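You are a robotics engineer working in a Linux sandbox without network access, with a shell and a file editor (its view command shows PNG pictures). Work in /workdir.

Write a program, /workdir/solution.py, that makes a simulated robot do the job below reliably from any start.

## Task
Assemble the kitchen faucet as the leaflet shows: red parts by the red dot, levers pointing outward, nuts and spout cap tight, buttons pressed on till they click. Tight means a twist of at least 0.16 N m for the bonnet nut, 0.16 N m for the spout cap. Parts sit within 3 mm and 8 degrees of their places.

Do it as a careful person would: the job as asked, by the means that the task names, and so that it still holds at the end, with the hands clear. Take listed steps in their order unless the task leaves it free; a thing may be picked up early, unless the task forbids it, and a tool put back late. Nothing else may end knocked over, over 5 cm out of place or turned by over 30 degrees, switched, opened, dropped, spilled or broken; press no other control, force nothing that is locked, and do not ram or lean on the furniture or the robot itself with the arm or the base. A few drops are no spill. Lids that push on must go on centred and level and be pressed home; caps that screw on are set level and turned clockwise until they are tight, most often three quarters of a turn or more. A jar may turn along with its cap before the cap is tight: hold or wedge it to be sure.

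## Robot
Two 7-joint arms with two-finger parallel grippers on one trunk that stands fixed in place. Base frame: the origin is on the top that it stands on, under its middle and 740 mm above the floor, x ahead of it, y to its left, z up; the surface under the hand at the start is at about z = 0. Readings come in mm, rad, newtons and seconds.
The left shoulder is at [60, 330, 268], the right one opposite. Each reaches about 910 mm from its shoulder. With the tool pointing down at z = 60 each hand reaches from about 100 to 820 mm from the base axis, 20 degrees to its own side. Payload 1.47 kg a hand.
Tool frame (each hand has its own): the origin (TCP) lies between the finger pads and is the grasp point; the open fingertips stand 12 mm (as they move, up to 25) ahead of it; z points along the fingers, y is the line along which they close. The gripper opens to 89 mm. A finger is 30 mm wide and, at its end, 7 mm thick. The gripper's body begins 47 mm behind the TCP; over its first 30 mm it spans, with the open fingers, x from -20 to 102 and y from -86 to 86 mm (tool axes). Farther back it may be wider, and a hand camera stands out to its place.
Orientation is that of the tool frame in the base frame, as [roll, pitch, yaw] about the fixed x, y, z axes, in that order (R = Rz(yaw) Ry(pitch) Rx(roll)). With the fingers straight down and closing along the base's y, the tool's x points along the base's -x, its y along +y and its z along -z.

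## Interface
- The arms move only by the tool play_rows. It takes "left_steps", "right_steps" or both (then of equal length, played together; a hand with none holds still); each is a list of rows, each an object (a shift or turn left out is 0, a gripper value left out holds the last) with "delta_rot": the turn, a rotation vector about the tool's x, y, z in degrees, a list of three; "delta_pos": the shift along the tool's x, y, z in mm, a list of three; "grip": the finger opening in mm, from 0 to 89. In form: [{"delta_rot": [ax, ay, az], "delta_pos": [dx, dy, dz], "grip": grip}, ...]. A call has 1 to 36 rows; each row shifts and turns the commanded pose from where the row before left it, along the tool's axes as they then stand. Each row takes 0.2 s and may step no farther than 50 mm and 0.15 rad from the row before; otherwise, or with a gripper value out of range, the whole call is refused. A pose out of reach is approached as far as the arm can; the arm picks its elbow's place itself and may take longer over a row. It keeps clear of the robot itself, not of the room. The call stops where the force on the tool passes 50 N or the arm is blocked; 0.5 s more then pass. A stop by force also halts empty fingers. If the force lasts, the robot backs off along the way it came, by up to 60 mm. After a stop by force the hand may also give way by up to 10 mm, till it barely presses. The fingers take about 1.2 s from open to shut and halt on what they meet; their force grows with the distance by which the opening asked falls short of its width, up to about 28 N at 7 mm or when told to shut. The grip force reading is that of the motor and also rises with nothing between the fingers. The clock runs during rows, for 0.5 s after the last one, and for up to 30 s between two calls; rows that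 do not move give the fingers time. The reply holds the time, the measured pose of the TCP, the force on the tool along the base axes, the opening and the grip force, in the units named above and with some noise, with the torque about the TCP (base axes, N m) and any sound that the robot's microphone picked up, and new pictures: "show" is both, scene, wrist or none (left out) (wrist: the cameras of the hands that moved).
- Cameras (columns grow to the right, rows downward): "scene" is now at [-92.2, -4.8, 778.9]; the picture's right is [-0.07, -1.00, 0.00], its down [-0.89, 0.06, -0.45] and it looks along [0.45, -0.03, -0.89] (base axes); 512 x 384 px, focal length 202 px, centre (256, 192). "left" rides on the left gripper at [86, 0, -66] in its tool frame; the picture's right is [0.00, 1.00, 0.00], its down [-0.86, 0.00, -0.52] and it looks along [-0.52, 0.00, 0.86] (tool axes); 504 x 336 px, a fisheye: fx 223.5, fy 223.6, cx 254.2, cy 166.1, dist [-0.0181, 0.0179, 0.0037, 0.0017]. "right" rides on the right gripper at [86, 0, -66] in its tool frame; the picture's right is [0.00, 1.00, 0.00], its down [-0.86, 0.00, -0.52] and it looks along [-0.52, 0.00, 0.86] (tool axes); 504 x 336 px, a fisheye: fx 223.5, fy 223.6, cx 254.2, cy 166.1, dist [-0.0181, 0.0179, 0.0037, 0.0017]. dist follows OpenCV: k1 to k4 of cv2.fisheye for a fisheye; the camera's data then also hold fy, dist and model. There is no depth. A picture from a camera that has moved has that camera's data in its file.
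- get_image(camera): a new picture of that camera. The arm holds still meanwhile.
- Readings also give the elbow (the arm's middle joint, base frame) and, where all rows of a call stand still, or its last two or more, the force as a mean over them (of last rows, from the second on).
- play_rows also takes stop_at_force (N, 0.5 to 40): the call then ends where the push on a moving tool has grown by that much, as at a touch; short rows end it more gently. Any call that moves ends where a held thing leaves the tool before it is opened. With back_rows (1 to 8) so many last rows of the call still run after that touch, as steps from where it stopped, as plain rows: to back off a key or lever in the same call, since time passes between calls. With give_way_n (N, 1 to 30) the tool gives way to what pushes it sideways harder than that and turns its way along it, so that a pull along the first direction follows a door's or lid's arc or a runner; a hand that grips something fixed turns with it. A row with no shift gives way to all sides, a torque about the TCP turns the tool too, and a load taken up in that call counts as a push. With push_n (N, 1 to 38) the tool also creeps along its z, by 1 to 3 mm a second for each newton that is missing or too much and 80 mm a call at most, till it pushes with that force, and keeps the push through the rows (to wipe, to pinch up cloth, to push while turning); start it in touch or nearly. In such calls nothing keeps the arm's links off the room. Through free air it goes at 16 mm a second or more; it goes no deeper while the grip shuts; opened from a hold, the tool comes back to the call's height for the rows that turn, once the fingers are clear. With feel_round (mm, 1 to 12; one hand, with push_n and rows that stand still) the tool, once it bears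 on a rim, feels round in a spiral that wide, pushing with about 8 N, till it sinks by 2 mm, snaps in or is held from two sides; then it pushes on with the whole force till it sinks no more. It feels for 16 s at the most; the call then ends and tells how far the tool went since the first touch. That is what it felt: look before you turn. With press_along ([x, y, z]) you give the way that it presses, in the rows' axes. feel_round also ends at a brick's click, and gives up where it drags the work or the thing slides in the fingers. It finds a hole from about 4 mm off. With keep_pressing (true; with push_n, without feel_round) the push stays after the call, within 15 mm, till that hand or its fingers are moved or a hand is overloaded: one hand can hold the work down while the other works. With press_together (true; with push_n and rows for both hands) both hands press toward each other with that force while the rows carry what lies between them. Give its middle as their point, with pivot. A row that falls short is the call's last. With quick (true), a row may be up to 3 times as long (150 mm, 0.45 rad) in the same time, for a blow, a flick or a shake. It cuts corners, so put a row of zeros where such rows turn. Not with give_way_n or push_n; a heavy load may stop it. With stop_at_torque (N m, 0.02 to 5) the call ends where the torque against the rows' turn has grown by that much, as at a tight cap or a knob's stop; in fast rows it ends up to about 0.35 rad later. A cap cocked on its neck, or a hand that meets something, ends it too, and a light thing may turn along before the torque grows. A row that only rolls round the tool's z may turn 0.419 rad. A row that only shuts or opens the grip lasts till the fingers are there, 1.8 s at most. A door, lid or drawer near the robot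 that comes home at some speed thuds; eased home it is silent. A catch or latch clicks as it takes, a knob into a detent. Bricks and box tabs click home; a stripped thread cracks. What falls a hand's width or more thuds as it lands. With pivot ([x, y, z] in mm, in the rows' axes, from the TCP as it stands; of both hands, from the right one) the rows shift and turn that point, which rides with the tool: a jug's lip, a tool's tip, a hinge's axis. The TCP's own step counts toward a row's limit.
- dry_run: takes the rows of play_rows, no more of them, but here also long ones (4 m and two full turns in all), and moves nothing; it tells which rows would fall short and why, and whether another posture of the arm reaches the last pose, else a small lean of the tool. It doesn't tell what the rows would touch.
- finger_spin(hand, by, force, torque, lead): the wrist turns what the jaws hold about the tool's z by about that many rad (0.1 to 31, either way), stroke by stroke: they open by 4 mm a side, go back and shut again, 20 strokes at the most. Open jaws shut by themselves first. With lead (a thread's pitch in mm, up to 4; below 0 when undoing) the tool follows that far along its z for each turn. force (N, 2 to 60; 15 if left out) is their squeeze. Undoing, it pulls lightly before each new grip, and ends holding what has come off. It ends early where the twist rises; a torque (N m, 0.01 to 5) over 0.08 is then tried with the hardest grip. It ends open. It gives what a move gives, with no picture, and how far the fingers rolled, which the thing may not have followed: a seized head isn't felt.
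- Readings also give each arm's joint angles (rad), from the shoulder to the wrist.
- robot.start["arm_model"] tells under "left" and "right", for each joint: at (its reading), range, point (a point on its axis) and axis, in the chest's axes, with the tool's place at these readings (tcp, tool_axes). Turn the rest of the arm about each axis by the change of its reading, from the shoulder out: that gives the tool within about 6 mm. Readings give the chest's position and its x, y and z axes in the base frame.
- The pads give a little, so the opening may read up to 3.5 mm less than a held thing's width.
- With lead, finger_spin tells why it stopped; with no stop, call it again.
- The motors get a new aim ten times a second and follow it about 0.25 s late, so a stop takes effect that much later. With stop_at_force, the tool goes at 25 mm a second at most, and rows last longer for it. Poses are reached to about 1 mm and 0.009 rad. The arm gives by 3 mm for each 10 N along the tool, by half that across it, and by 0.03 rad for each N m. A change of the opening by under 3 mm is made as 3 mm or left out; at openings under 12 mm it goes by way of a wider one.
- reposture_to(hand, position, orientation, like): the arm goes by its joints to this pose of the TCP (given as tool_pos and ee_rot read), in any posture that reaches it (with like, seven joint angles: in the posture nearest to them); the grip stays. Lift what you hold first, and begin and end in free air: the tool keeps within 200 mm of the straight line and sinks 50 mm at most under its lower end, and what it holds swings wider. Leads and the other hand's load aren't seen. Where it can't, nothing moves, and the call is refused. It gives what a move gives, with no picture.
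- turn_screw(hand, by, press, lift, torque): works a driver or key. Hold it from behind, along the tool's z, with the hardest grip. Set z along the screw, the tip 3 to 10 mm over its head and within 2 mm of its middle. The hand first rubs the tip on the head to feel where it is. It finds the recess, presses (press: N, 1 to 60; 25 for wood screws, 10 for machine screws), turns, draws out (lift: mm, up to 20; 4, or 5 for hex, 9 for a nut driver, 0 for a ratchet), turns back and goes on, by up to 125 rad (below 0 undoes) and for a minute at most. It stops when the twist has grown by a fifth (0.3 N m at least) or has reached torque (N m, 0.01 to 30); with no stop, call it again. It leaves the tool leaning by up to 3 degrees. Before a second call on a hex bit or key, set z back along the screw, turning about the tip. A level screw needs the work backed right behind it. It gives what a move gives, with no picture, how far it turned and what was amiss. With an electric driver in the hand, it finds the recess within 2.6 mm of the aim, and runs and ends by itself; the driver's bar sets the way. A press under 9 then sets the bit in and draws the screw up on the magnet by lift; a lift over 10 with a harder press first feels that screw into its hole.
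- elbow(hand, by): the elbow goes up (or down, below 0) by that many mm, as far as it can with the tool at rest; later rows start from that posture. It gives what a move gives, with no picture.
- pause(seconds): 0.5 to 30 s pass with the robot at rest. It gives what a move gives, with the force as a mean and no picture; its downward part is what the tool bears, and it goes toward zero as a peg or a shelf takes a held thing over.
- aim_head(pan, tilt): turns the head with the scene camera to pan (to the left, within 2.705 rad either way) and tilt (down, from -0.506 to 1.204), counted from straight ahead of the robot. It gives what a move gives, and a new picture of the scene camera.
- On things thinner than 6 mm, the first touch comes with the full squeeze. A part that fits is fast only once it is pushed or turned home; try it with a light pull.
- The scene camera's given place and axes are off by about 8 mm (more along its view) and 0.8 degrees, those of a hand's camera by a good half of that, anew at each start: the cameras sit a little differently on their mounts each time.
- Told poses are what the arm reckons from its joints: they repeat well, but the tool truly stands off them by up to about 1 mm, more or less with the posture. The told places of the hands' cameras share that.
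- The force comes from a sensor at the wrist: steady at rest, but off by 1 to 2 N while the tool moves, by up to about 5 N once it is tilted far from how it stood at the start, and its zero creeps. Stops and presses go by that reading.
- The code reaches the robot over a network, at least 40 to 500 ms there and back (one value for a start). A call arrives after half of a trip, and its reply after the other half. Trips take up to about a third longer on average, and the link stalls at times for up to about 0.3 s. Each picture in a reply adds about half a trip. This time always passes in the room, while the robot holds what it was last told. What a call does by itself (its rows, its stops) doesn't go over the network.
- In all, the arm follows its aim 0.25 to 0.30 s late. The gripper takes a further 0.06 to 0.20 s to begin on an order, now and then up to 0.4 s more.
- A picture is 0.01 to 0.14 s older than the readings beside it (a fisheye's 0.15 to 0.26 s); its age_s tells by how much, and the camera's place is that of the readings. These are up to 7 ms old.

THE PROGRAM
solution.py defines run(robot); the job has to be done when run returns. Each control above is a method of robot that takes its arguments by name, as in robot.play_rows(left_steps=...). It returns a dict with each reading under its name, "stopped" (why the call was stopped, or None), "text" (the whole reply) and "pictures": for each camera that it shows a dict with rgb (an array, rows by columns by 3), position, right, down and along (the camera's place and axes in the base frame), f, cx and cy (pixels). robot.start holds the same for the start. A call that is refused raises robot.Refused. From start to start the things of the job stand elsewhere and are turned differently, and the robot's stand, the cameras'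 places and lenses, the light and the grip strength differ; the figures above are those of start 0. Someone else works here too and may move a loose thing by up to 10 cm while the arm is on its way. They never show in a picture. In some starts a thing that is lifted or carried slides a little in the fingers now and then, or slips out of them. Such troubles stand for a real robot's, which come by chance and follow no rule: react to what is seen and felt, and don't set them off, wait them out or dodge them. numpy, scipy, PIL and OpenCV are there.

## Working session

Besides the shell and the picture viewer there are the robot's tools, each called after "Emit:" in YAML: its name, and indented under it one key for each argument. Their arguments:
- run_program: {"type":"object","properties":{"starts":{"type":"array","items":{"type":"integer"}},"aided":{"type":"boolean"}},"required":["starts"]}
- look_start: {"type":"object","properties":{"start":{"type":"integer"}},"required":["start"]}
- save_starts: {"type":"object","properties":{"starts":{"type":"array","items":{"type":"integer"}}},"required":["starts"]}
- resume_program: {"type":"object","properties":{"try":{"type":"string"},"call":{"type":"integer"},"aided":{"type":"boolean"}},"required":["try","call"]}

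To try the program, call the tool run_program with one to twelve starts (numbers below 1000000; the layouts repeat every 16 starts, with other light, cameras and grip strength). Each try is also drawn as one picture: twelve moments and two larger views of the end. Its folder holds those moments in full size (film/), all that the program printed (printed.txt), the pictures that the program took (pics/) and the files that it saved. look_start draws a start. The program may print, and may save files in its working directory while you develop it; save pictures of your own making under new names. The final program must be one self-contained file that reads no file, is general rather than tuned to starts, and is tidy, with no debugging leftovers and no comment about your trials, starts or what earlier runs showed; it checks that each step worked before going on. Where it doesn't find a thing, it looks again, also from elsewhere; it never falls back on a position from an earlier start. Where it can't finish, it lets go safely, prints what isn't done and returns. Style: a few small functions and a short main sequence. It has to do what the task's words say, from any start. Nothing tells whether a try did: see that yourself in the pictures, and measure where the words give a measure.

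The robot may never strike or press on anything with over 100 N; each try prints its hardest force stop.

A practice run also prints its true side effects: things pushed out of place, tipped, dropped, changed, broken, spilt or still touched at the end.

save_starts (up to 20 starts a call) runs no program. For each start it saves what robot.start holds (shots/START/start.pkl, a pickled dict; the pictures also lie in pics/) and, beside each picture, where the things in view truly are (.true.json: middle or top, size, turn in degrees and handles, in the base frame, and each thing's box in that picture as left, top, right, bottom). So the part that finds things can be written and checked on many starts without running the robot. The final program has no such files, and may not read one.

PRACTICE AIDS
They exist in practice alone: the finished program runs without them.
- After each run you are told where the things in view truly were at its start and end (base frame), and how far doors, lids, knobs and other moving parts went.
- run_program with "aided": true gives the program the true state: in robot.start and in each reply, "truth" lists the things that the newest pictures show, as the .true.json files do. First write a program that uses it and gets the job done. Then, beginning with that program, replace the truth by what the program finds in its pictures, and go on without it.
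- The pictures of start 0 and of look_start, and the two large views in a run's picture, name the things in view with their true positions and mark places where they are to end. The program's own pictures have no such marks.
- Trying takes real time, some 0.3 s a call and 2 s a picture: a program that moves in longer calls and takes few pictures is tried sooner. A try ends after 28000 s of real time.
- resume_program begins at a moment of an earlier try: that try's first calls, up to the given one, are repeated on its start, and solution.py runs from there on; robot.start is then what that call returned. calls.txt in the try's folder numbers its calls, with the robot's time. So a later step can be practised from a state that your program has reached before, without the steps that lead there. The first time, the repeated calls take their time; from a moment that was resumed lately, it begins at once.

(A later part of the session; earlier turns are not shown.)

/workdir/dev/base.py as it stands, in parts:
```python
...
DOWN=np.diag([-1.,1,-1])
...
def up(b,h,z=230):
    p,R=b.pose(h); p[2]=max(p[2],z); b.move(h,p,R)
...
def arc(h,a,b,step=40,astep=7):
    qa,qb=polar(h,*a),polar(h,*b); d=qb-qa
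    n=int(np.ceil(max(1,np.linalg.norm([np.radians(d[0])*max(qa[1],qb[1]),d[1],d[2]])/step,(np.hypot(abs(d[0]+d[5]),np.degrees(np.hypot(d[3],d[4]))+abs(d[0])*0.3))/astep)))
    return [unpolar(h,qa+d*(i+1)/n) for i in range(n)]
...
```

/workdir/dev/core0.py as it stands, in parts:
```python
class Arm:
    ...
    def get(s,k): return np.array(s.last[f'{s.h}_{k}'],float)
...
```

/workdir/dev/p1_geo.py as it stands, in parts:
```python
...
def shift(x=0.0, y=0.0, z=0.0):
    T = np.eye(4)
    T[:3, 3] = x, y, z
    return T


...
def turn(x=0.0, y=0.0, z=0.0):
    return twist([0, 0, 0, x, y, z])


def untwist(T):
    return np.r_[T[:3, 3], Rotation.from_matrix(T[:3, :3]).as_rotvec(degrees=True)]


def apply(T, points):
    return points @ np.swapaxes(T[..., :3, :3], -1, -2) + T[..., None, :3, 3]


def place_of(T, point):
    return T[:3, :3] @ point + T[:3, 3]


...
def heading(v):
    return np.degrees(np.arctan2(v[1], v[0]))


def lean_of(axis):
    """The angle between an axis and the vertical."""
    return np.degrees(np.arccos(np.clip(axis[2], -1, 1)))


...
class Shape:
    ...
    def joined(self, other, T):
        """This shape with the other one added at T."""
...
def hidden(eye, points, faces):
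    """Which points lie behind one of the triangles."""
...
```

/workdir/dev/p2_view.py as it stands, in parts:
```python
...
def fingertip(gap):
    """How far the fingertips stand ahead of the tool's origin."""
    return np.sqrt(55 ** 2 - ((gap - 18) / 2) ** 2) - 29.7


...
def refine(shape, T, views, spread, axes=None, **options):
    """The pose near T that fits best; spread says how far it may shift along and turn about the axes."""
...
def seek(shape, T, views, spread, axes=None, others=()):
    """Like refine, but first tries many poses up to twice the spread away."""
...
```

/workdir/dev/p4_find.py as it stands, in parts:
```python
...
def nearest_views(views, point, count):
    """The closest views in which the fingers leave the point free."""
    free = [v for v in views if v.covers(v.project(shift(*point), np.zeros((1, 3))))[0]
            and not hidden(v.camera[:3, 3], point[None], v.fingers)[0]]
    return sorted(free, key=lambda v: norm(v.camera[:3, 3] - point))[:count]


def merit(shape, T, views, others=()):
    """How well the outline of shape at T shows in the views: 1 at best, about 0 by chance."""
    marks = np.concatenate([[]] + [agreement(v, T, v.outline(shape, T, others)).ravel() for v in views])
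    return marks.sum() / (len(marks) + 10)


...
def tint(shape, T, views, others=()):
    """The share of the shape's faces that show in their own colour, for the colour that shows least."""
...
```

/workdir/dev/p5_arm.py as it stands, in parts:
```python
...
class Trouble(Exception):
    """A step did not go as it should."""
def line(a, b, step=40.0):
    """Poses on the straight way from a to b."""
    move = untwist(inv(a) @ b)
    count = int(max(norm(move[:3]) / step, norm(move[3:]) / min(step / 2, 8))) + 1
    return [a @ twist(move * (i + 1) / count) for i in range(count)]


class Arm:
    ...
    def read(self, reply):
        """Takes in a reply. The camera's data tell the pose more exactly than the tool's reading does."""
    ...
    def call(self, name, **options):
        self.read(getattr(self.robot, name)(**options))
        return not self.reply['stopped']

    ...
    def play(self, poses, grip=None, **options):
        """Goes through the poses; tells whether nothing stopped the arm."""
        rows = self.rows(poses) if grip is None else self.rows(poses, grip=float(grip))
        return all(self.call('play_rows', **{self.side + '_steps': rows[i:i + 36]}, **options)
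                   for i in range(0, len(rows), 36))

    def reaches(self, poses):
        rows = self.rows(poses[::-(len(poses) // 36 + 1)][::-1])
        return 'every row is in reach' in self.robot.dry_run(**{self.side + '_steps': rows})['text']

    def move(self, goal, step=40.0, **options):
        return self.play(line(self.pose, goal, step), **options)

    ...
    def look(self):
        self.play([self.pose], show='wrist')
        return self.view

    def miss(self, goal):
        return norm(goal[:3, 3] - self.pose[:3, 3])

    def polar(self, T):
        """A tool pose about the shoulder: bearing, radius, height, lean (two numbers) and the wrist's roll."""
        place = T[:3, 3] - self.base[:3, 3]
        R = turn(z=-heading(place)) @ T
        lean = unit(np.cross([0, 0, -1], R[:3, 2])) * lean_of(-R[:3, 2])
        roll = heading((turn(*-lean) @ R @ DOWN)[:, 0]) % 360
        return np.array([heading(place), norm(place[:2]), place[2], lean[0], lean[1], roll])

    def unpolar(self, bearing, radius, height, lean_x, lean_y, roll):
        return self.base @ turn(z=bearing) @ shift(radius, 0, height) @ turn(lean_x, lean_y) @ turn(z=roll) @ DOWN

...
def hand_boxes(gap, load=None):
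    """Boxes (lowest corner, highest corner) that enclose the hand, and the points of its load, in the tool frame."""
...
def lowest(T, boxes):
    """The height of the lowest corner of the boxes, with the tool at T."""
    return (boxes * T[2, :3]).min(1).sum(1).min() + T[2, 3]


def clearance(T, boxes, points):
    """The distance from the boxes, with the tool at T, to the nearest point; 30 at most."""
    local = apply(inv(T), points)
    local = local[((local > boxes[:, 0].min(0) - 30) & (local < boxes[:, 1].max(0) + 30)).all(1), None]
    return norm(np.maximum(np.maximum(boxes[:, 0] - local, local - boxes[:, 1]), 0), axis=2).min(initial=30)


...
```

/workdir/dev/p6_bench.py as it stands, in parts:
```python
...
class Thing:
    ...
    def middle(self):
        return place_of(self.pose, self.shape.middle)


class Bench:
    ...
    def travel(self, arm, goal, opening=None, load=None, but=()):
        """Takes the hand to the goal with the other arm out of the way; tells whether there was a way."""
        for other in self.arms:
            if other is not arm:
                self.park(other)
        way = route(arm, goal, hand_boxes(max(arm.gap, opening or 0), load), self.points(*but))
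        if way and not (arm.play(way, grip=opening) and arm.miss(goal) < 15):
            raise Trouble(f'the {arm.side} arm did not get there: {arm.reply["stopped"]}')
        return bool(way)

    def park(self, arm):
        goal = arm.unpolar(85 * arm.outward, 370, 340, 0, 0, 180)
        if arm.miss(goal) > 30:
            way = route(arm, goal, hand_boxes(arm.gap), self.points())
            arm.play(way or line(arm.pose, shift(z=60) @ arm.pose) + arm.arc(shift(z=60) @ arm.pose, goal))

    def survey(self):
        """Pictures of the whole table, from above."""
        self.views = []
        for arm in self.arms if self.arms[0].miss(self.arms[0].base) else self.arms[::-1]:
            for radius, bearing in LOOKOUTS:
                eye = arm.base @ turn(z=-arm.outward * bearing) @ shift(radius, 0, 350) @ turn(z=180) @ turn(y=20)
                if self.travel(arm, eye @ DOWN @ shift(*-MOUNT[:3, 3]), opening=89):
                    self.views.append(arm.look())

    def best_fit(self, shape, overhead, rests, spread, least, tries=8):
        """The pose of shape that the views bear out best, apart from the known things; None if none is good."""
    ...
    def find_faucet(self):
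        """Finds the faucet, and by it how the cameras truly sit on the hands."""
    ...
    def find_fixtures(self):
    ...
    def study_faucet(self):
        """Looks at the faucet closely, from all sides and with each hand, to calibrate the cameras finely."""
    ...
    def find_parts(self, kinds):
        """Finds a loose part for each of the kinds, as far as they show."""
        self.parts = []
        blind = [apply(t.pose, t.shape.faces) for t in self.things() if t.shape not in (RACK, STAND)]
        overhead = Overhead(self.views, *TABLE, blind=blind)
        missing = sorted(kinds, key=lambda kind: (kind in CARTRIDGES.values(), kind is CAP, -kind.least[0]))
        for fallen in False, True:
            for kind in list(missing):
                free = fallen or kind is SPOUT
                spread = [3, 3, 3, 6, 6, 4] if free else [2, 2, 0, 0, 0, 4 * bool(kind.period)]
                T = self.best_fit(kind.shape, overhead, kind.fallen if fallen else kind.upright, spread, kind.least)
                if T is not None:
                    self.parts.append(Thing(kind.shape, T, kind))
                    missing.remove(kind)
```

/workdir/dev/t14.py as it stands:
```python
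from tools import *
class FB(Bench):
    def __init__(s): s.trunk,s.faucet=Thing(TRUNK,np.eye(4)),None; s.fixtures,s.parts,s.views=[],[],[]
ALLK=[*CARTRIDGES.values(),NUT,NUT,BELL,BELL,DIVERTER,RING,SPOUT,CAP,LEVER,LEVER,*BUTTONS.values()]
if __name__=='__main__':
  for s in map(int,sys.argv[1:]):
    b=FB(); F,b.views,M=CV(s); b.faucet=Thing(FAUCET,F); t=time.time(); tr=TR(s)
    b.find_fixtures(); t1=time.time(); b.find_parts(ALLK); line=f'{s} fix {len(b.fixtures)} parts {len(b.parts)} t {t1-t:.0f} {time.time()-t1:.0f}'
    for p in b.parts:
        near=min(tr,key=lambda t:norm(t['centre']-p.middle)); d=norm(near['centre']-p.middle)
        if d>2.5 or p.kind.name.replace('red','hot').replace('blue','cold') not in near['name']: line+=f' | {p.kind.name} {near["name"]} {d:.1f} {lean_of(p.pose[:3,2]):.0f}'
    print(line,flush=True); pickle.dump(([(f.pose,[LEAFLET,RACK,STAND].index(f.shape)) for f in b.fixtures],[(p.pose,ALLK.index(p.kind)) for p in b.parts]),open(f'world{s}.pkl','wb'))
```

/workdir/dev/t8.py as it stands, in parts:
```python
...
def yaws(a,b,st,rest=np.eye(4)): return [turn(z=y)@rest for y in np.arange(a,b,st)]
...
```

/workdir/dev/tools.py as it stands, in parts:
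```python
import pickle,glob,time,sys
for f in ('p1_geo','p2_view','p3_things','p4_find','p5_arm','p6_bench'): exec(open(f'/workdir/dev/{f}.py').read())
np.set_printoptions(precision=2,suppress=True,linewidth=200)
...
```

View /workdir/dev/m.png

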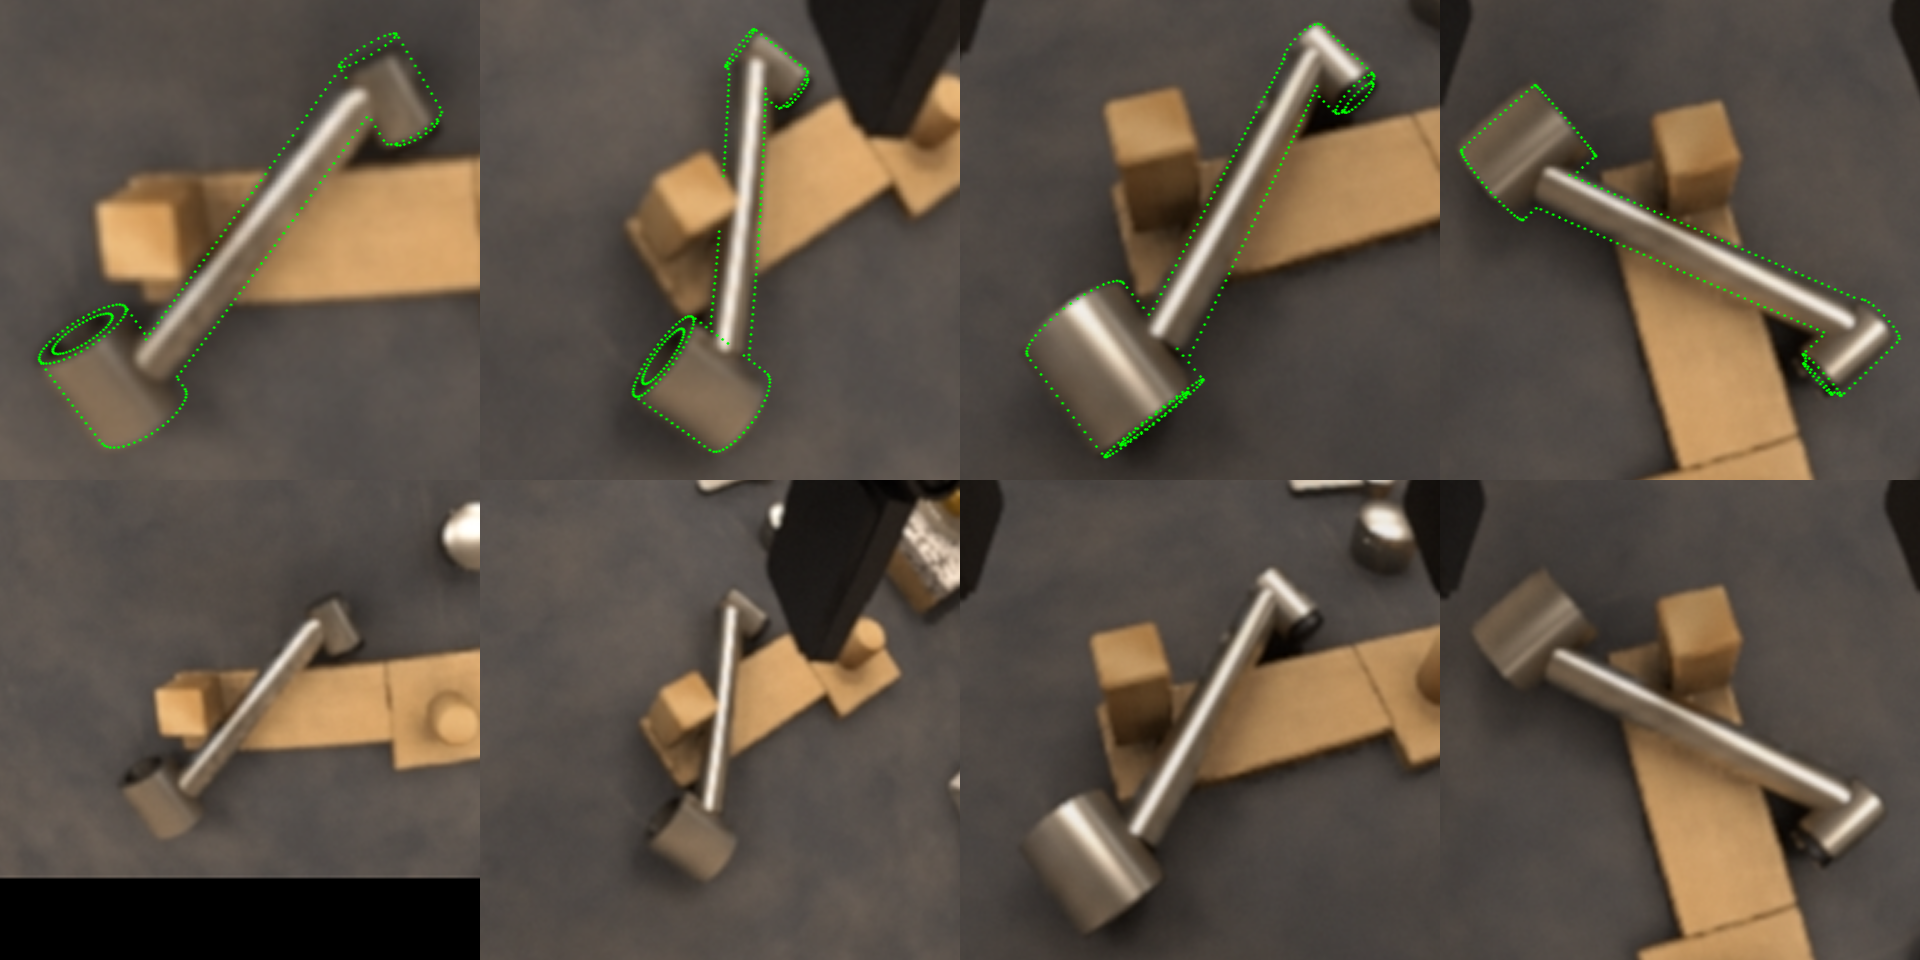

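```bash
cd /workdir/dev; python - <<'E'
s=open('p6_bench.py').read()
s=s.replace("""                T = self.best_fit(kind.shape, overhead, kind.fallen if fallen else kind.upright, spread, kind.least)
""","""                least = np.multiply(kind.least, 0.7 if fallen else 1)
                T = self.best_fit(kind.shape, overhead, kind.fallen if fallen else kind.upright, spread, least)
""")
s=s.replace("""        for arm in self.arms if self.arms[0].miss(self.arms[0].base) else self.arms[::-1]:
""","""        for arm in self.arms:
""")
s=s.replace("""        goal = arm.unpolar(85 * arm.outward, 370, 340, 0, 0, 180)
""","""        goal = arm.unpolar(85 * arm.outward, 370, 340, 0, 0, 180)
""")
open('p6_bench.py','w').write(s)
E
cat > p7_take.py <<'E'
# ---------------------------------------------------------------- taking a part


def grips(kind, yaw, lean):
    """Tool poses in the part's frame that hold it by its band, each with a cost; the firmest first."""
    (low, high), slant = kind.band, np.sin(np.radians(lean))
    found = []
    for aside, height in product(range(-12, 13, 3), low + np.arange(0, 13, 2.0 if lean else 13)):
        contact = min(high - height, (14.5 - aside * np.sign(lean)) / (abs(slant) + 1e-9))
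        grip = shift(z=height) @ turn(z=yaw) @ turn(y=lean) @ DOWN @ shift(-aside, 0, -fingertip(kind.width))
        if contact >= 3.5:
            found.append((abs(aside) / (6 if lean else 2) + max(0, 7 - contact) + drop(kind, grip), grip))
    return sorted(found, key=lambda f: f[0])


def drop(kind, grip):
    """From what height a part that is held like that has to be let go to stand it up."""
    return max(0, 1.5 - lowest(grip, hand_boxes(kind.width)))


def hover(tool, kind):
    """The pose behind a grasp from which the hand looks at the part and goes in."""
    tip = place_of(tool, [0, 0, fingertip(kind.width)])
    return tool @ shift(z=-max(45, 70 - tip[2]))


def room_for(part, grip, points):
    """The opening with which the fingers can go in, and the room that they have; None if they cannot."""
    kind, tool, found = part.kind, part.pose @ grip, []
    if lowest(tool, hand_boxes(kind.width)) < 1 or clearance(grip, hand_boxes(kind.width + 4), kind.shape.points) < 0.2:
        return None
    for opening in kind.width + 18, kind.width + 9:
        boxes = hand_boxes(opening)
        if clearance(grip, boxes, kind.shape.points) > 0.2:
            room = min(clearance(T, boxes, points) for T in [tool] + line(tool, hover(tool, kind), 20))
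            found.append((min(room, (opening - kind.width) / 2), opening))
    return max(found) if found and max(found)[0] > 1.5 else None


def seatings(kind, seat):
    """The poses in which a part of that kind sits right."""
    return [seat @ turn(z=yaw) for yaw in range(0, 360, kind.period or 15)]


def grasps(bench, part, seat, leans):
    """Ways to take the part, the best first: (arm, tool pose in the part's frame, opening)."""
    kind, found = part.kind, []
    points = bench.points(part)
    points = points[norm(points - part.middle, axis=1) < 400]
    faces = np.concatenate([kind.shape.faces[:0], *bench.faces(part.middle, part)])
    for yaw, lean in product(kind.yaws, leans):
        options = grips(kind, yaw, lean)
        strains = [arm.strain(part.pose @ options[0][1]) if options else np.inf for arm in bench.arms]
        fitting = ((cost, grip, room_for(part, grip, points)) for cost, grip in options if min(strains) < np.inf)
        for _, (cost, grip, (room, opening)) in zip(range(3), (f for f in fitting if f[2])):
            eye = (hover(part.pose @ grip, kind) @ MOUNT)[:3, 3]
            cost += 1.5 * max(0, 7 - room) + 8 * hidden(eye, apply(part.pose, kind.shape.points[::20]), faces).mean()
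            for arm, strain in zip(bench.arms, strains):
                later = 0 if lean else min(arm.strain(T @ grip) for T in seatings(kind, seat)[::1 if kind.period else 3])
                found.append((cost + strain + min(later, 20), arm, grip, opening))
    return [f[1:] for f in sorted(found, key=lambda f: f[0]) if f[0] < np.inf]


def approach(bench, part, seat):
    """Brings an open hand over the part, square to it if that can be done."""
    for leans in (0,), (-15, 15, -25, 25, -35, 35, -45, 45, -55, 55):
        refused = []
        for arm, grip, opening in grasps(bench, part, seat, leans):
            tool = part.pose @ grip
            over = hover(tool, part.kind)
            if len(refused) > 30 or any(a is arm and np.allclose(T[:3, :3], grip[:3, :3]) for a, T in refused):
                continue
            bench.clear_way_for(arm)
            if arm.reaches(arm.arc(arm.pose, shift(z=80) @ over) + [over, tool]) and bench.travel(arm, over, opening):
                return arm, grip
            refused.append((arm, grip))
    raise Trouble(f'no way to take the {part.kind.name}')


def sight(bench, arm, part):
    """Looks at the part from close by, and corrects its pose."""
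    kind, view, others = part.kind, arm.look(), bench.faces(part.middle, part)
    if kind is SPOUT or lean_of(part.pose[:3, 2]) > 3:
        views = [view] + nearest_views(bench.views, part.middle, 4)
        T = refine(kind.shape, part.pose, views, [2, 2, 2, 3, 3, 2], others=others)
    else:
        T = seek(kind.shape, part.pose, [view], [3, 3, 0, 0, 0, 4 * (kind.period in (60, 360))], others=others)
    if merit(kind.shape, T, [view], others) < 0.55 * kind.least[0] or tint(kind.shape, T, [view], others) < 0.7 * kind.least[1]:
        raise Trouble(f'the {kind.name} is not where it was')
    part.pose = T
    bench.views.append(view)


def close_on(arm, kind):
    """Shuts the fingers; where they catch a part with flats by its corners, tries again a little further round."""
    for _ in range(3):
        arm.grip(0)
        if not kind.width + 1 < arm.gap < kind.width * 1.15 + 4:
            break
        arm.grip(kind.width + 14)
        arm.move(arm.pose @ turn(z=np.sign(arm.polar(arm.pose)[5] - 180) * (25 if kind is NUT else 40)))
    if not -3.5 < arm.gap - kind.width < 1.5:
        raise Trouble(f'the fingers have no proper hold on the {kind.name}')


def take(bench, part, seat):
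    """Picks the part up; returns the arm, and the part's pose in the tool frame."""
    arm, grip = approach(bench, part, seat)
    sight(bench, arm, part)
    tool = part.pose @ grip
    arm.move(hover(tool, part.kind) @ shift(z=12))
    for _ in range(3):
        if arm.miss(tool) > 1.5:
            arm.move(tool, 5, stop_at_force=8)
    if arm.miss(tool) > 3:
        raise Trouble(f'the fingers did not get round the {part.kind.name}: {arm.reply["stopped"]}')
    off = (inv(arm.pose) @ tool)[:3, 3]
    close_on(arm, part.kind)
    bench.parts.remove(part)
    arm.move(hover(arm.pose, part.kind), 15)
    held = shift(off[0], 0, off[2]) @ inv(grip)
    if part.kind.period == 180:
        view = arm.look()
        held = max((held, held @ turn(z=90)), key=lambda T: merit(part.shape, view.tool @ T, [view]))
    return arm, held


def check_hold(arm, kind, held, view):
    """The part's pose in the tool frame, as a picture shows it; it may have slid."""
    if abs(arm.gap - kind.width) > 4:
        raise Trouble(f'the {kind.name} has slipped out')
    T, yaw = view.tool @ held, 1.5 * (kind is LEVER)
    steady = refine(kind.shape, T, [view], [0.8, 0.2, 0.2, 0, 0.5, yaw], view.tool, reaches=(2.5, 2, 1.5))
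    slid = seek(kind.shape, T, [view], [5, 0, 5, 0, 6, yaw], view.tool)
    merits = merit(kind.shape, steady, [view]), merit(kind.shape, slid, [view])
    return inv(view.tool) @ (slid if merits[1] > merits[0] + 0.07 else steady)


def put_down(bench, arm, kind, held):
    """Stands the held part on a free spot within easy reach."""
    load, points, found = apply(held, kind.shape.points), bench.points(), []
    boxes = hand_boxes(kind.width + 12, load)
    for radius, bearing, yaw in product((280, 350, 420), range(-60, 61, 12), range(0, 360, 30)):
        pose = arm.base @ turn(z=bearing) @ shift(radius) @ turn(z=yaw) @ kind.upright[-1]
        tool = pose @ inv(held)
        tool[2, 3] += max(0, 1.5 - lowest(tool, hand_boxes(kind.width)))
        regrip = min(arm.strain(pose @ turn(z=y) @ DOWN) for y in kind.yaws[::1 if kind.period else 6])
        if abs(apply(pose, kind.shape.points)[:, 1] - bench.faucet.pose[1, 3]).max() < 600:
            found.append((arm.strain(tool) + regrip + arm.miss(tool) / 100, tool))
    for cost, tool in sorted(found, key=lambda f: f[0]):
        over = shift(z=50) @ tool
        if cost < np.inf and clearance(tool, boxes, points) > 28 and bench.travel(arm, over, load=load):
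            arm.move(shift(z=-2) @ tool, 3, stop_at_force=5)
            pose = arm.pose @ held
            pose[2, 3] -= apply(pose, kind.shape.points)[:, 2].min()
            arm.grip(kind.width + 12)
            arm.move(hover(arm.pose, kind), 15)
            bench.parts.append(Thing(kind.shape, pose, kind))
            return bench.parts[-1]
    raise Trouble(f'no room to put the {kind.name} down')


def fetch(bench, kind, seat):
    """Gets a part of that kind squarely into a hand, by way of a free spot if it has to be taken at a slant."""
    parts = [part for part in bench.parts if part.kind is kind]
    if not parts:
        raise Trouble(f'no {kind.name} is to be seen')
    part = min(parts, key=lambda part: norm(part.middle - seat[:3, 3]))
    for _ in range(3):
        arm, held = take(bench, part, seat)
        held = check_hold(arm, kind, held, arm.look())
        if lean_of(-held[:3, 2]) < 10:
            return arm, held
        part = put_down(bench, arm, kind, held)
    raise Trouble(f'the {kind.name} cannot be taken squarely')
E
cat > p8_fit.py <<'E'
# ---------------------------------------------------------------- fitting a part

TWIST = 0.24
PITCH = 1.6


def aim(bench, arm, kind, seat, held):
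    """Lines the held part up over its seat by sight; returns the tool's pose at the seat, and the hold."""
    for _ in range(4):
        view = arm.look()
        held = check_hold(arm, kind, held, view)
        cover = [apply(view.tool @ held, kind.shape.faces)]
        faucet = refine(bench.faucet.shape, bench.faucet.pose, [view], [1.5, 1.5, 0.7, 0, 0, 0.2], others=cover)
        goal = faucet @ seat @ inv(held)
        over = shift(z=kind.clear - kind.seated) @ goal
        error = untwist(inv(arm.pose) @ over)
        if norm(error[:2]) < 0.6 and norm(error[3:]) < 1:
            break
        arm.move(over)
    return goal, held


def lower(arm, kind, goal):
    """Lets the part down onto its seat, feeling for the way in where it catches; tells whether it got there."""
    short = 4.5 * (kind is RING)
    gate, end = shift(z=kind.gate - kind.seated + 4) @ goal, shift(z=short or -2.5) @ goal
    if arm.move(gate, 5, stop_at_force=6):
        arm.move(end, 2.5, stop_at_force=6)
    for _ in range(2):
        if arm.pose[2, 3] - goal[2, 3] > short + 2.2:
            arm.play([arm.pose] * 3, push_n=8, feel_round=4)
    return arm.pose[2, 3] - goal[2, 3] <= short + 2.2


def insert(bench, arm, kind, seat, held):
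    """Carries the held part to the faucet and sets it in its seat; returns the seat as it was taken, and the hold."""
    def effort(T):
        tool = bench.faucet.pose @ T @ inv(held)
        return abs(arm.polar(tool)[5] - 290) / 5 + arm.strain(tool) if kind in (NUT, CAP) else arm.strain(tool)

    load, points = apply(held, kind.shape.points), bench.points(bench.faucet)
    for seat in sorted(seatings(kind, seat), key=effort):
        tool = bench.faucet.pose @ seat @ inv(held)
        if (effort(seat) < np.inf and clearance(tool, hand_boxes(kind.width + 12), points) > 8
                and bench.travel(arm, shift(z=kind.clear - kind.seated) @ tool, load=load)):
            break
    else:
        raise Trouble(f'no way to bring the {kind.name} to its seat')
    for _ in range(3):
        goal, held = aim(bench, arm, kind, seat, held)
        if lower(arm, kind, goal):
            return seat, held
        arm.move(shift(z=kind.clear - kind.seated + goal[2, 3] - arm.pose[2, 3]) @ arm.pose, 10)
    raise Trouble(f'the {kind.name} does not go in')


def roll(arm, axis, angle, lead=0.0, **options):
    """Turns the hand about its own axis, clockwise from above, following a thread of that lead."""
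    count = int(abs(angle) / 23.5) + 1
    step = shift(z=lead * angle / 360 / count) @ turn(z=angle / count)
    return arm.play([arm.pose @ np.linalg.matrix_power(step, i + 1) for i in range(count)], **options)


def screw(arm, kind, axis):
    """Runs the nut or cap down its thread in long strokes, then tightens it to TWIST."""
    def centre():
        arm.move(shift(*axis[:2], arm.pose[2, 3]) @ turn(z=heading(-arm.pose[:3, 0])) @ DOWN)

    if norm(arm.pose[:2, 3] - axis[:2]) > 2 or lean_of(-arm.pose[:3, 2]) > 2:
        arm.grip(kind.width + 14)
        centre()
        close_on(arm, kind)
    left = 990
    while left > 0:
        stroke = min(left, arm.polar(arm.pose)[5] - 45)
        left = left - stroke if roll(arm, axis, stroke, PITCH, stop_at_torque=0.1) else 0
        arm.grip(kind.width + 14)
        roll(arm, axis, -60 * ((315 - arm.polar(arm.pose)[5]) // 60))
        centre()
        close_on(arm, kind)
    for _ in range(4):
        arm.call('finger_spin', hand=arm.side, by=4.0, force=60, torque=TWIST, lead=PITCH)
        if 'rose to the torque' in (arm.reply['stopped'] or ''):
            return
    raise Trouble(f'the {kind.name} does not get tight')


def click(arm, kind, goal):
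    """Presses the button on: while holding it, and if that is not enough with the shut fingertips."""
    arm.move(arm.pose @ shift(z=9), 1, stop_at_force=26)
    for force in 30, 40:
        if 'snap' not in arm.reply['text']:
            above = shift(*goal[:2, 3], goal[2, 3] + 13 - kind.band[0]) @ turn(z=heading(-arm.pose[:3, 0])) @ DOWN
            arm.move(arm.pose @ shift(z=-1), grip=kind.width + 14)
            arm.move(shift(z=8) @ above)
            arm.grip(0)
            arm.move(shift(z=-16) @ above, 1, stop_at_force=force)
    if 'snap' not in arm.reply['text']:
        raise Trouble(f'the {kind.name} does not click')


def inspect(bench, arm, kind, seat):
    """Lets go, rises, and makes sure by sight that the part is in its seat."""
    opening = max(arm.gap, kind.width + 12) if arm.gap > 3 else 0
    arm.grip(opening)
    arm.move(shift(z=max(30, kind.clear + 30 - arm.pose[2, 3])) @ arm.pose, 15)
    arm.grip(70)
    view = arm.look()
    faucet = refine(bench.faucet.shape, bench.faucet.pose, [view], [1.5, 1.5, 0.7, 0, 0, 0.2])
    others = [apply(faucet, bench.faucet.shape.faces)]
    spread = [0.4, 0.4, 4, 0, 0, {60: 15, 360: 5}.get(kind.period, 0)]
    T = seek(kind.shape, faucet @ seat, [view], spread, others=others)
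    return inv(faucet) @ T, merit(kind.shape, T, [view], others)


def fit(bench, kind, seat):
    arm, held = fetch(bench, kind, bench.faucet.pose @ seat)
    seat, held = insert(bench, arm, kind, seat, held)
    if kind in (NUT, CAP):
        screw(arm, kind, (arm.pose @ held)[:3, 3])
        seat = shift(z=-4.5) @ seat
    if kind in BUTTONS.values():
        click(arm, kind, arm.pose @ shift(*held[:2, 3]))
        seat = shift(z=-1) @ seat
    found, score = inspect(bench, arm, kind, seat)
    bench.faucet.shape = bench.faucet.shape.joined(kind.shape, seat @ turn(z=untwist(inv(seat) @ found)[5]))


def steps():
    """The leaflet's steps: each part's kind, and its seat in the faucet's frame."""
    hot, cold, post = shift(0, SOCKET_Y), shift(0, -SOCKET_Y), np.eye(4)
    order = [(CARTRIDGES['red'], hot), (CARTRIDGES['blue'], cold), (NUT, hot), (NUT, cold), (BELL, hot), (BELL, cold),
             (DIVERTER, post), (RING, post), (SPOUT, turn(z=181)), (CAP, post),
             (LEVER, hot @ turn(z=90)), (LEVER, cold @ turn(z=-90)), (BUTTONS['red'], hot), (BUTTONS['blue'], cold)]
    return [(kind, shift(z=kind.seated) @ seat) for kind, seat in order]


def run(robot):
    bench, todo = Bench(robot), steps()
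    bench.survey()
    bench.find_faucet()
    bench.find_fixtures()
    bench.study_faucet()
    bench.find_parts([kind for kind, _ in todo])
    troubles = 0
    while todo and troubles < 4:
        try:
            fit(bench, *todo[0])
            print('fitted:', todo.pop(0)[0].name)
        except Trouble as trouble:
            print(trouble)
            troubles += 1
            for arm in bench.arms:
                arm.grip(min(arm.gap + 15, 89))
                arm.move(arm.pose @ shift(z=-40), 15)
            bench.survey()
            bench.find_fixtures()
            bench.find_parts([kind for kind, _ in todo])
    for arm in bench.arms:
        bench.park(arm)
E
python - <<'E'
s=open('p6_bench.py').read()
s=s.replace("""        for other in self.arms:
            if other is not arm:
                self.park(other)
        way""","""        self.clear_way_for(arm)
        way""")
s=s.replace("""    def park(self, arm):""","""    def clear_way_for(self, arm):
        self.park(self.arms[arm is self.arms[0]])

    def park(self, arm):""")
open('p6_bench.py','w').write(s)
s=open('tools.py').read()
s=s.replace("'p6_bench')","'p6_bench','p7_take','p8_fit')")
open('tools.py','w').write(s)
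E
cat > t16.py <<'E'
from t14 import *
class FA(Arm):
    def __init__(s,side): s.side,s.outward=side,1 if side=='left' else -1; s.base=shift(60,330*s.outward)
for s in map(int,sys.argv[1:]):
    b=FB(); b.arms=FA('right'),FA('left'); b.faucet=Thing(FAUCET,pickle.load(open(f'cal{s}.pkl','rb'))[0])
    fx,ps=pickle.load(open(f'world{s}.pkl','rb'))
    b.fixtures=[Thing([LEAFLET,RACK,STAND][i],T) for T,i in fx]; b.parts=[Thing(ALLK[i].shape,T,ALLK[i]) for T,i in ps]
    out=f'{s}:'; t=time.time()
    for kind,seat in steps():
        P=[p for p in b.parts if p.kind is kind]
        if not P: out+=f' NO {kind.name}'; continue
        seat=b.faucet.pose@seat; p=min(P,key=lambda p:norm(p.middle-seat[:3,3]))
        G=grasps(b,p,seat,(0,)); tag=''
        if not G: G=grasps(b,p,seat,(-15,15,-25,25,-35,35,-45,45,-55,55)); tag='LEAN'
        if G:
            arm,g,o=G[0]; q=arm.polar(p.pose@g); st=arm.strain(p.pose@g); room=room_for(p,g,b.points(p))[0]; off=inv(g)[0,3]
            if tag or st>3 or room<4.4 or abs(off)>1: out+=f'\n   {kind.name} {p.middle[:2].round()} {tag} n={len(G)} {arm.side} r={q[1]:.0f} lean={norm(q[3:5]):.0f} roll={q[5]:.0f} strain={st:.1f} room={room:.1f} off={off:.0f}'
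        else: out+=f'\n   {kind.name} {p.middle.round()} NONE'
        b.parts.remove(p)
    print(out,f' [{time.time()-t:.0f}s]',flush=True)
E
export OMP_NUM_THREADS=1; (python t14.py 5 13 > o1.txt 2>&1 & python t14.py 11 10 > o2.txt 2>&1; wait); cat o1.txt o2.txt; (python t16.py 0 1 2 3 4 5 6 7 > o1.txt 2>&1 & python t16.py 8 9 10 11 12 13 14 15 > o2.txt 2>&1; wait); cat o1.txt o2.txt
```

```text
5 fix 3 parts 14 t 7 25
13 fix 3 parts 14 t 6 28
11 fix 3 parts 14 t 7 42
10 fix 3 parts 14 t 7 31 | lever bell cover 128.1 97
0:
   bell [268. 303.]  n=117 right r=666 lean=0 roll=183 strain=4.8 room=9.0 off=0
   red button [ 202. -262.]  n=57 left r=609 lean=0 roll=182 strain=3.9 room=9.0 off=0  [10s]
1:
   bell [242. 310.]  n=117 right r=666 lean=0 roll=181 strain=5.1 room=9.0 off=0
   lever [465. -53.  10.] NONE  [9s]
2:
   cap [ 325. -163.]  n=13 left r=557 lean=0 roll=62 strain=2.9 room=8.6 off=-6
   lever [ 103. -454.]  n=26 left r=770 lean=0 roll=110 strain=9.4 room=5.7 off=0
   red button [ 160. -311.] LEAN n=275 left r=645 lean=35 roll=141 strain=5.6 room=7.1 off=-14
   blue button [ 239. -342.]  n=57 left r=695 lean=0 roll=195 strain=5.9 room=9.0 off=0  [26s]
3:
   bell [91. 50.]  n=13 right r=390 lean=0 roll=141 strain=2.6 room=6.0 off=-12
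   red button [ 179. -305.]  n=28 left r=646 lean=0 roll=274 strain=6.2 room=6.6 off=0
   blue button [ 144. -235.]  n=48 left r=571 lean=0 roll=202 strain=3.5 room=7.2 off=0  [17s]
4:
   spout [ 477. -231.]  n=9 right r=489 lean=20 roll=277 strain=3.1 room=9.0 off=0
   lever [  62. -198.] LEAN n=206 left r=544 lean=15 roll=148 strain=4.4 room=8.4 off=-2
   lever [ 185. -328.]  n=6 left r=644 lean=0 roll=175 strain=5.1 room=3.7 off=0  [25s]
5:
   blue cartridge [215. 297.]  n=55 right r=646 lean=0 roll=175 strain=4.8 room=9.0 off=0
   nut [78. 61.] LEAN n=73 right r=395 lean=15 roll=124 strain=3.9 room=9.0 off=2
   bell [282. 371.]  n=114 left r=226 lean=0 roll=185 strain=4.2 room=9.0 off=0  [16s]
6:
   nut [204. 338.]  n=12 right r=683 lean=0 roll=159 strain=5.9 room=9.0 off=0
   ring [105.  63.]  n=31 right r=396 lean=0 roll=112 strain=2.9 room=6.7 off=-3
   spout [ 495. -380.]  n=6 right r=381 lean=24 roll=70 strain=3.9 room=9.0 off=0
   lever [ 159. -405.]  n=24 left r=760 lean=0 roll=301 strain=10.2 room=8.5 off=0
   blue button [ 151. -235.]  n=51 left r=572 lean=0 roll=201 strain=3.5 room=9.0 off=0  [11s]
7:
   blue cartridge [ 328. -193.]  n=23 right r=293 lean=0 roll=153 strain=0.1 room=8.8 off=9
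   bell [588.  55.]  n=97 right r=653 lean=0 roll=189 strain=3.3 room=9.0 off=0
   cap [ 193. -238.]  n=57 left r=583 lean=0 roll=167 strain=3.3 room=9.0 off=0
   blue button [ 197. -150.]  n=117 right r=226 lean=0 roll=187 strain=4.2 room=9.0 off=0  [15s]
8:
   bell [518. 126.]  n=113 right r=646 lean=0 roll=180 strain=3.2 room=9.0 off=0
   lever [ 111. -452.]  n=20 left r=779 lean=0 roll=95 strain=10.2 room=4.5 off=0
   red button [ 215. -416.]  n=57 left r=762 lean=0 roll=168 strain=7.9 room=9.0 off=0
   blue button [ 270. -223.]  n=117 right r=236 lean=0 roll=168 strain=3.0 room=9.0 off=0  [9s]
9:
   diverter [329.  -1.]  n=38 right r=421 lean=0 roll=309 strain=2.0 room=7.2 off=-6
   spout [ 444. -447.]  n=6 right r=458 lean=21 roll=295 strain=3.7 room=9.0 off=0
   lever [ 238. -286.]  n=30 left r=647 lean=0 roll=118 strain=5.3 room=9.0 off=0
   blue button [ 283. -370.]  n=114 right r=226 lean=0 roll=190 strain=4.2 room=9.0 off=0  [11s]
10:
   red cartridge [ 324. -130.]  n=52 left r=527 lean=0 roll=238 strain=0.6 room=9.0 off=6
   ring [248. 319.]  n=114 right r=676 lean=0 roll=181 strain=5.3 room=9.0 off=0
   lever [294.  27.]  n=27 left r=394 lean=0 roll=236 strain=0.4 room=7.1 off=6
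   lever [438. 287.  11.] NONE
   red button [ 262. -392.]  n=114 right r=211 lean=0 roll=167 strain=6.1 room=9.0 off=0
   blue button [ 249. -284.]  n=114 left r=642 lean=0 roll=193 strain=4.4 room=9.0 off=0  [20s]
11:
   bell [189. 268.]  n=49 right r=612 lean=0 roll=177 strain=4.1 room=9.0 off=0
   ring [260. 378.]  n=114 right r=736 lean=0 roll=181 strain=6.8 room=9.0 off=0
   spout [ 442. -433.   20.] NONE
   lever [ 279. -280.]  n=57 right r=234 lean=0 roll=231 strain=3.6 room=9.0 off=0
   red button [ 144. -228.]  n=48 left r=565 lean=0 roll=201 strain=3.3 room=9.0 off=0  [14s]
12:
   ring [111.  51.]  n=24 right r=386 lean=0 roll=98 strain=3.0 room=7.9 off=-6
   lever [ 184. -306.]  n=12 left r=622 lean=0 roll=178 strain=4.5 room=4.5 off=0
   lever [ 290. -595.]  n=25 right r=371 lean=0 roll=110 strain=0.6 room=9.0 off=-3
   red button [ 181. -481.]  n=60 right r=193 lean=0 roll=186 strain=8.3 room=9.0 off=0
   blue button [ 231. -422.]  n=114 right r=194 lean=0 roll=178 strain=8.2 room=9.0 off=0  [9s]
13:
   blue cartridge [183. 313.]  n=39 right r=655 lean=0 roll=176 strain=5.3 room=9.0 off=0
   nut [86. -5.] LEAN n=74 left r=343 lean=25 roll=230 strain=4.2 room=8.2 off=4
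   bell [  53. -102.]  n=48 left r=432 lean=0 roll=166 strain=3.1 room=9.0 off=0
   cap [ 251. -315.]  n=114 left r=673 lean=0 roll=194 strain=5.2 room=9.0 off=0
   lever [ 162. -247.]  n=3 left r=593 lean=0 roll=302 strain=5.8 room=3.1 off=-12
   red button [ 194. -344.]  n=45 left r=687 lean=0 roll=169 strain=6.1 room=9.0 off=0  [31s]
14:
   nut [192. 235.]  n=15 right r=580 lean=0 roll=156 strain=3.3 room=9.0 off=0
   nut [200. 312.]  n=15 right r=657 lean=0 roll=191 strain=5.2 room=9.0 off=0
   lever [333.  -7.] LEAN n=4 left r=395 lean=25 roll=208 strain=2.6 room=3.1 off=4
   red button [ 263. -274.]  n=114 left r=638 lean=0 roll=176 strain=4.1 room=9.0 off=0
   blue button [ 240. -328.]  n=114 left r=682 lean=0 roll=165 strain=5.5 room=9.0 off=0  [63s]
15:
   nut [118.  50.]  n=18 right r=385 lean=0 roll=93 strain=3.0 room=8.7 off=-6
   lever [ 283. -223.]  n=57 left r=578 lean=0 roll=63 strain=4.1 room=9.0 off=0
   lever [  99. -512.] LEAN n=299 right r=178 lean=25 roll=142 strain=2.7 room=9.0 off=3
   red button [ 187. -353.]  n=45 left r=695 lean=0 roll=169 strain=6.3 room=9.0 off=0
   blue button [ 147. -254.]  n=11 left r=588 lean=0 roll=291 strain=5.3 room=7.3 off=-9  [15s]
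```

```bash
cd /workdir; ls; ls dev; wc -l dev/p[1-8]_*.py
```

```text
dev
pics
runs
shots
solution.py
start0
M0.pkl
ba.py
base.py
cal0.pkl
cal1.pkl
cal10.pkl
cal11.pkl
cal12.pkl
cal13.pkl
cal14.pkl
cal15.pkl
cal2.pkl
cal3.pkl
cal4.pkl
cal5.pkl
cal6.pkl
cal7.pkl
cal8.pkl
cal9.pkl
cand0.pkl
cand1.pkl
cand10.pkl
cand11.pkl
cand12.pkl
cand13.pkl
cand14.pkl
cand15.pkl
cand2.pkl
cand3.pkl
cand4.pkl
cand5.pkl
cand6.pkl
cand7.pkl
cand8.pkl
cand9.pkl
col.pkl
core0.py
data.py
e1.py
e2.py
e3.py
e4.py
e5.py
e6.py
fur0.pkl
fur1.pkl
fur10.pkl
fur11.pkl
fur12.pkl
fur13.pkl
fur14.pkl
fur15.pkl
fur2.pkl
fur3.pkl
fur4.pkl
fur5.pkl
fur6.pkl
fur7.pkl
fur8.pkl
fur9.pkl
g1.py
lay.py
m.png
m2.png
m3.png
mont.py
o1.txt
o2.txt
p1_geo.py
p2_view.py
p3_things.py
p4_find.py
p5_arm.py
p6_bench.py
p7_take.py
p8_fit.py
s1.py
s2.py
sp0.pkl
sp1.pkl
sp10.pkl
sp11.pkl
sp12.pkl
sp13.pkl
sp14.pkl
sp15.pkl
sp2.pkl
sp3.pkl
sp4.pkl
sp5.pkl
sp6.pkl
sp7.pkl
sp8.pkl
sp9.pkl
t1.py
t10.py
t11.py
t12.py
t13.py
t14.py
t15.py
t16.py
t2.py
t3.py
t4.py
t5.py
t6.py
t7.py
t8.py
t9.py
tools.py
vis.py
world0.pkl
world1.pkl
world10.pkl
world11.pkl
world12.pkl
world13.pkl
world14.pkl
world15.pkl
world2.pkl
world3.pkl
world4.pkl
world5.pkl
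world6.pkl
world7.pkl
world8.pkl
world9.pkl
  141 dev/p1_geo.py
  150 dev/p2_view.py
  101 dev/p3_things.py
  105 dev/p4_find.py
  138 dev/p5_arm.py
  113 dev/p6_bench.py
  175 dev/p7_take.py
  160 dev/p8_fit.py
 1083 total
```

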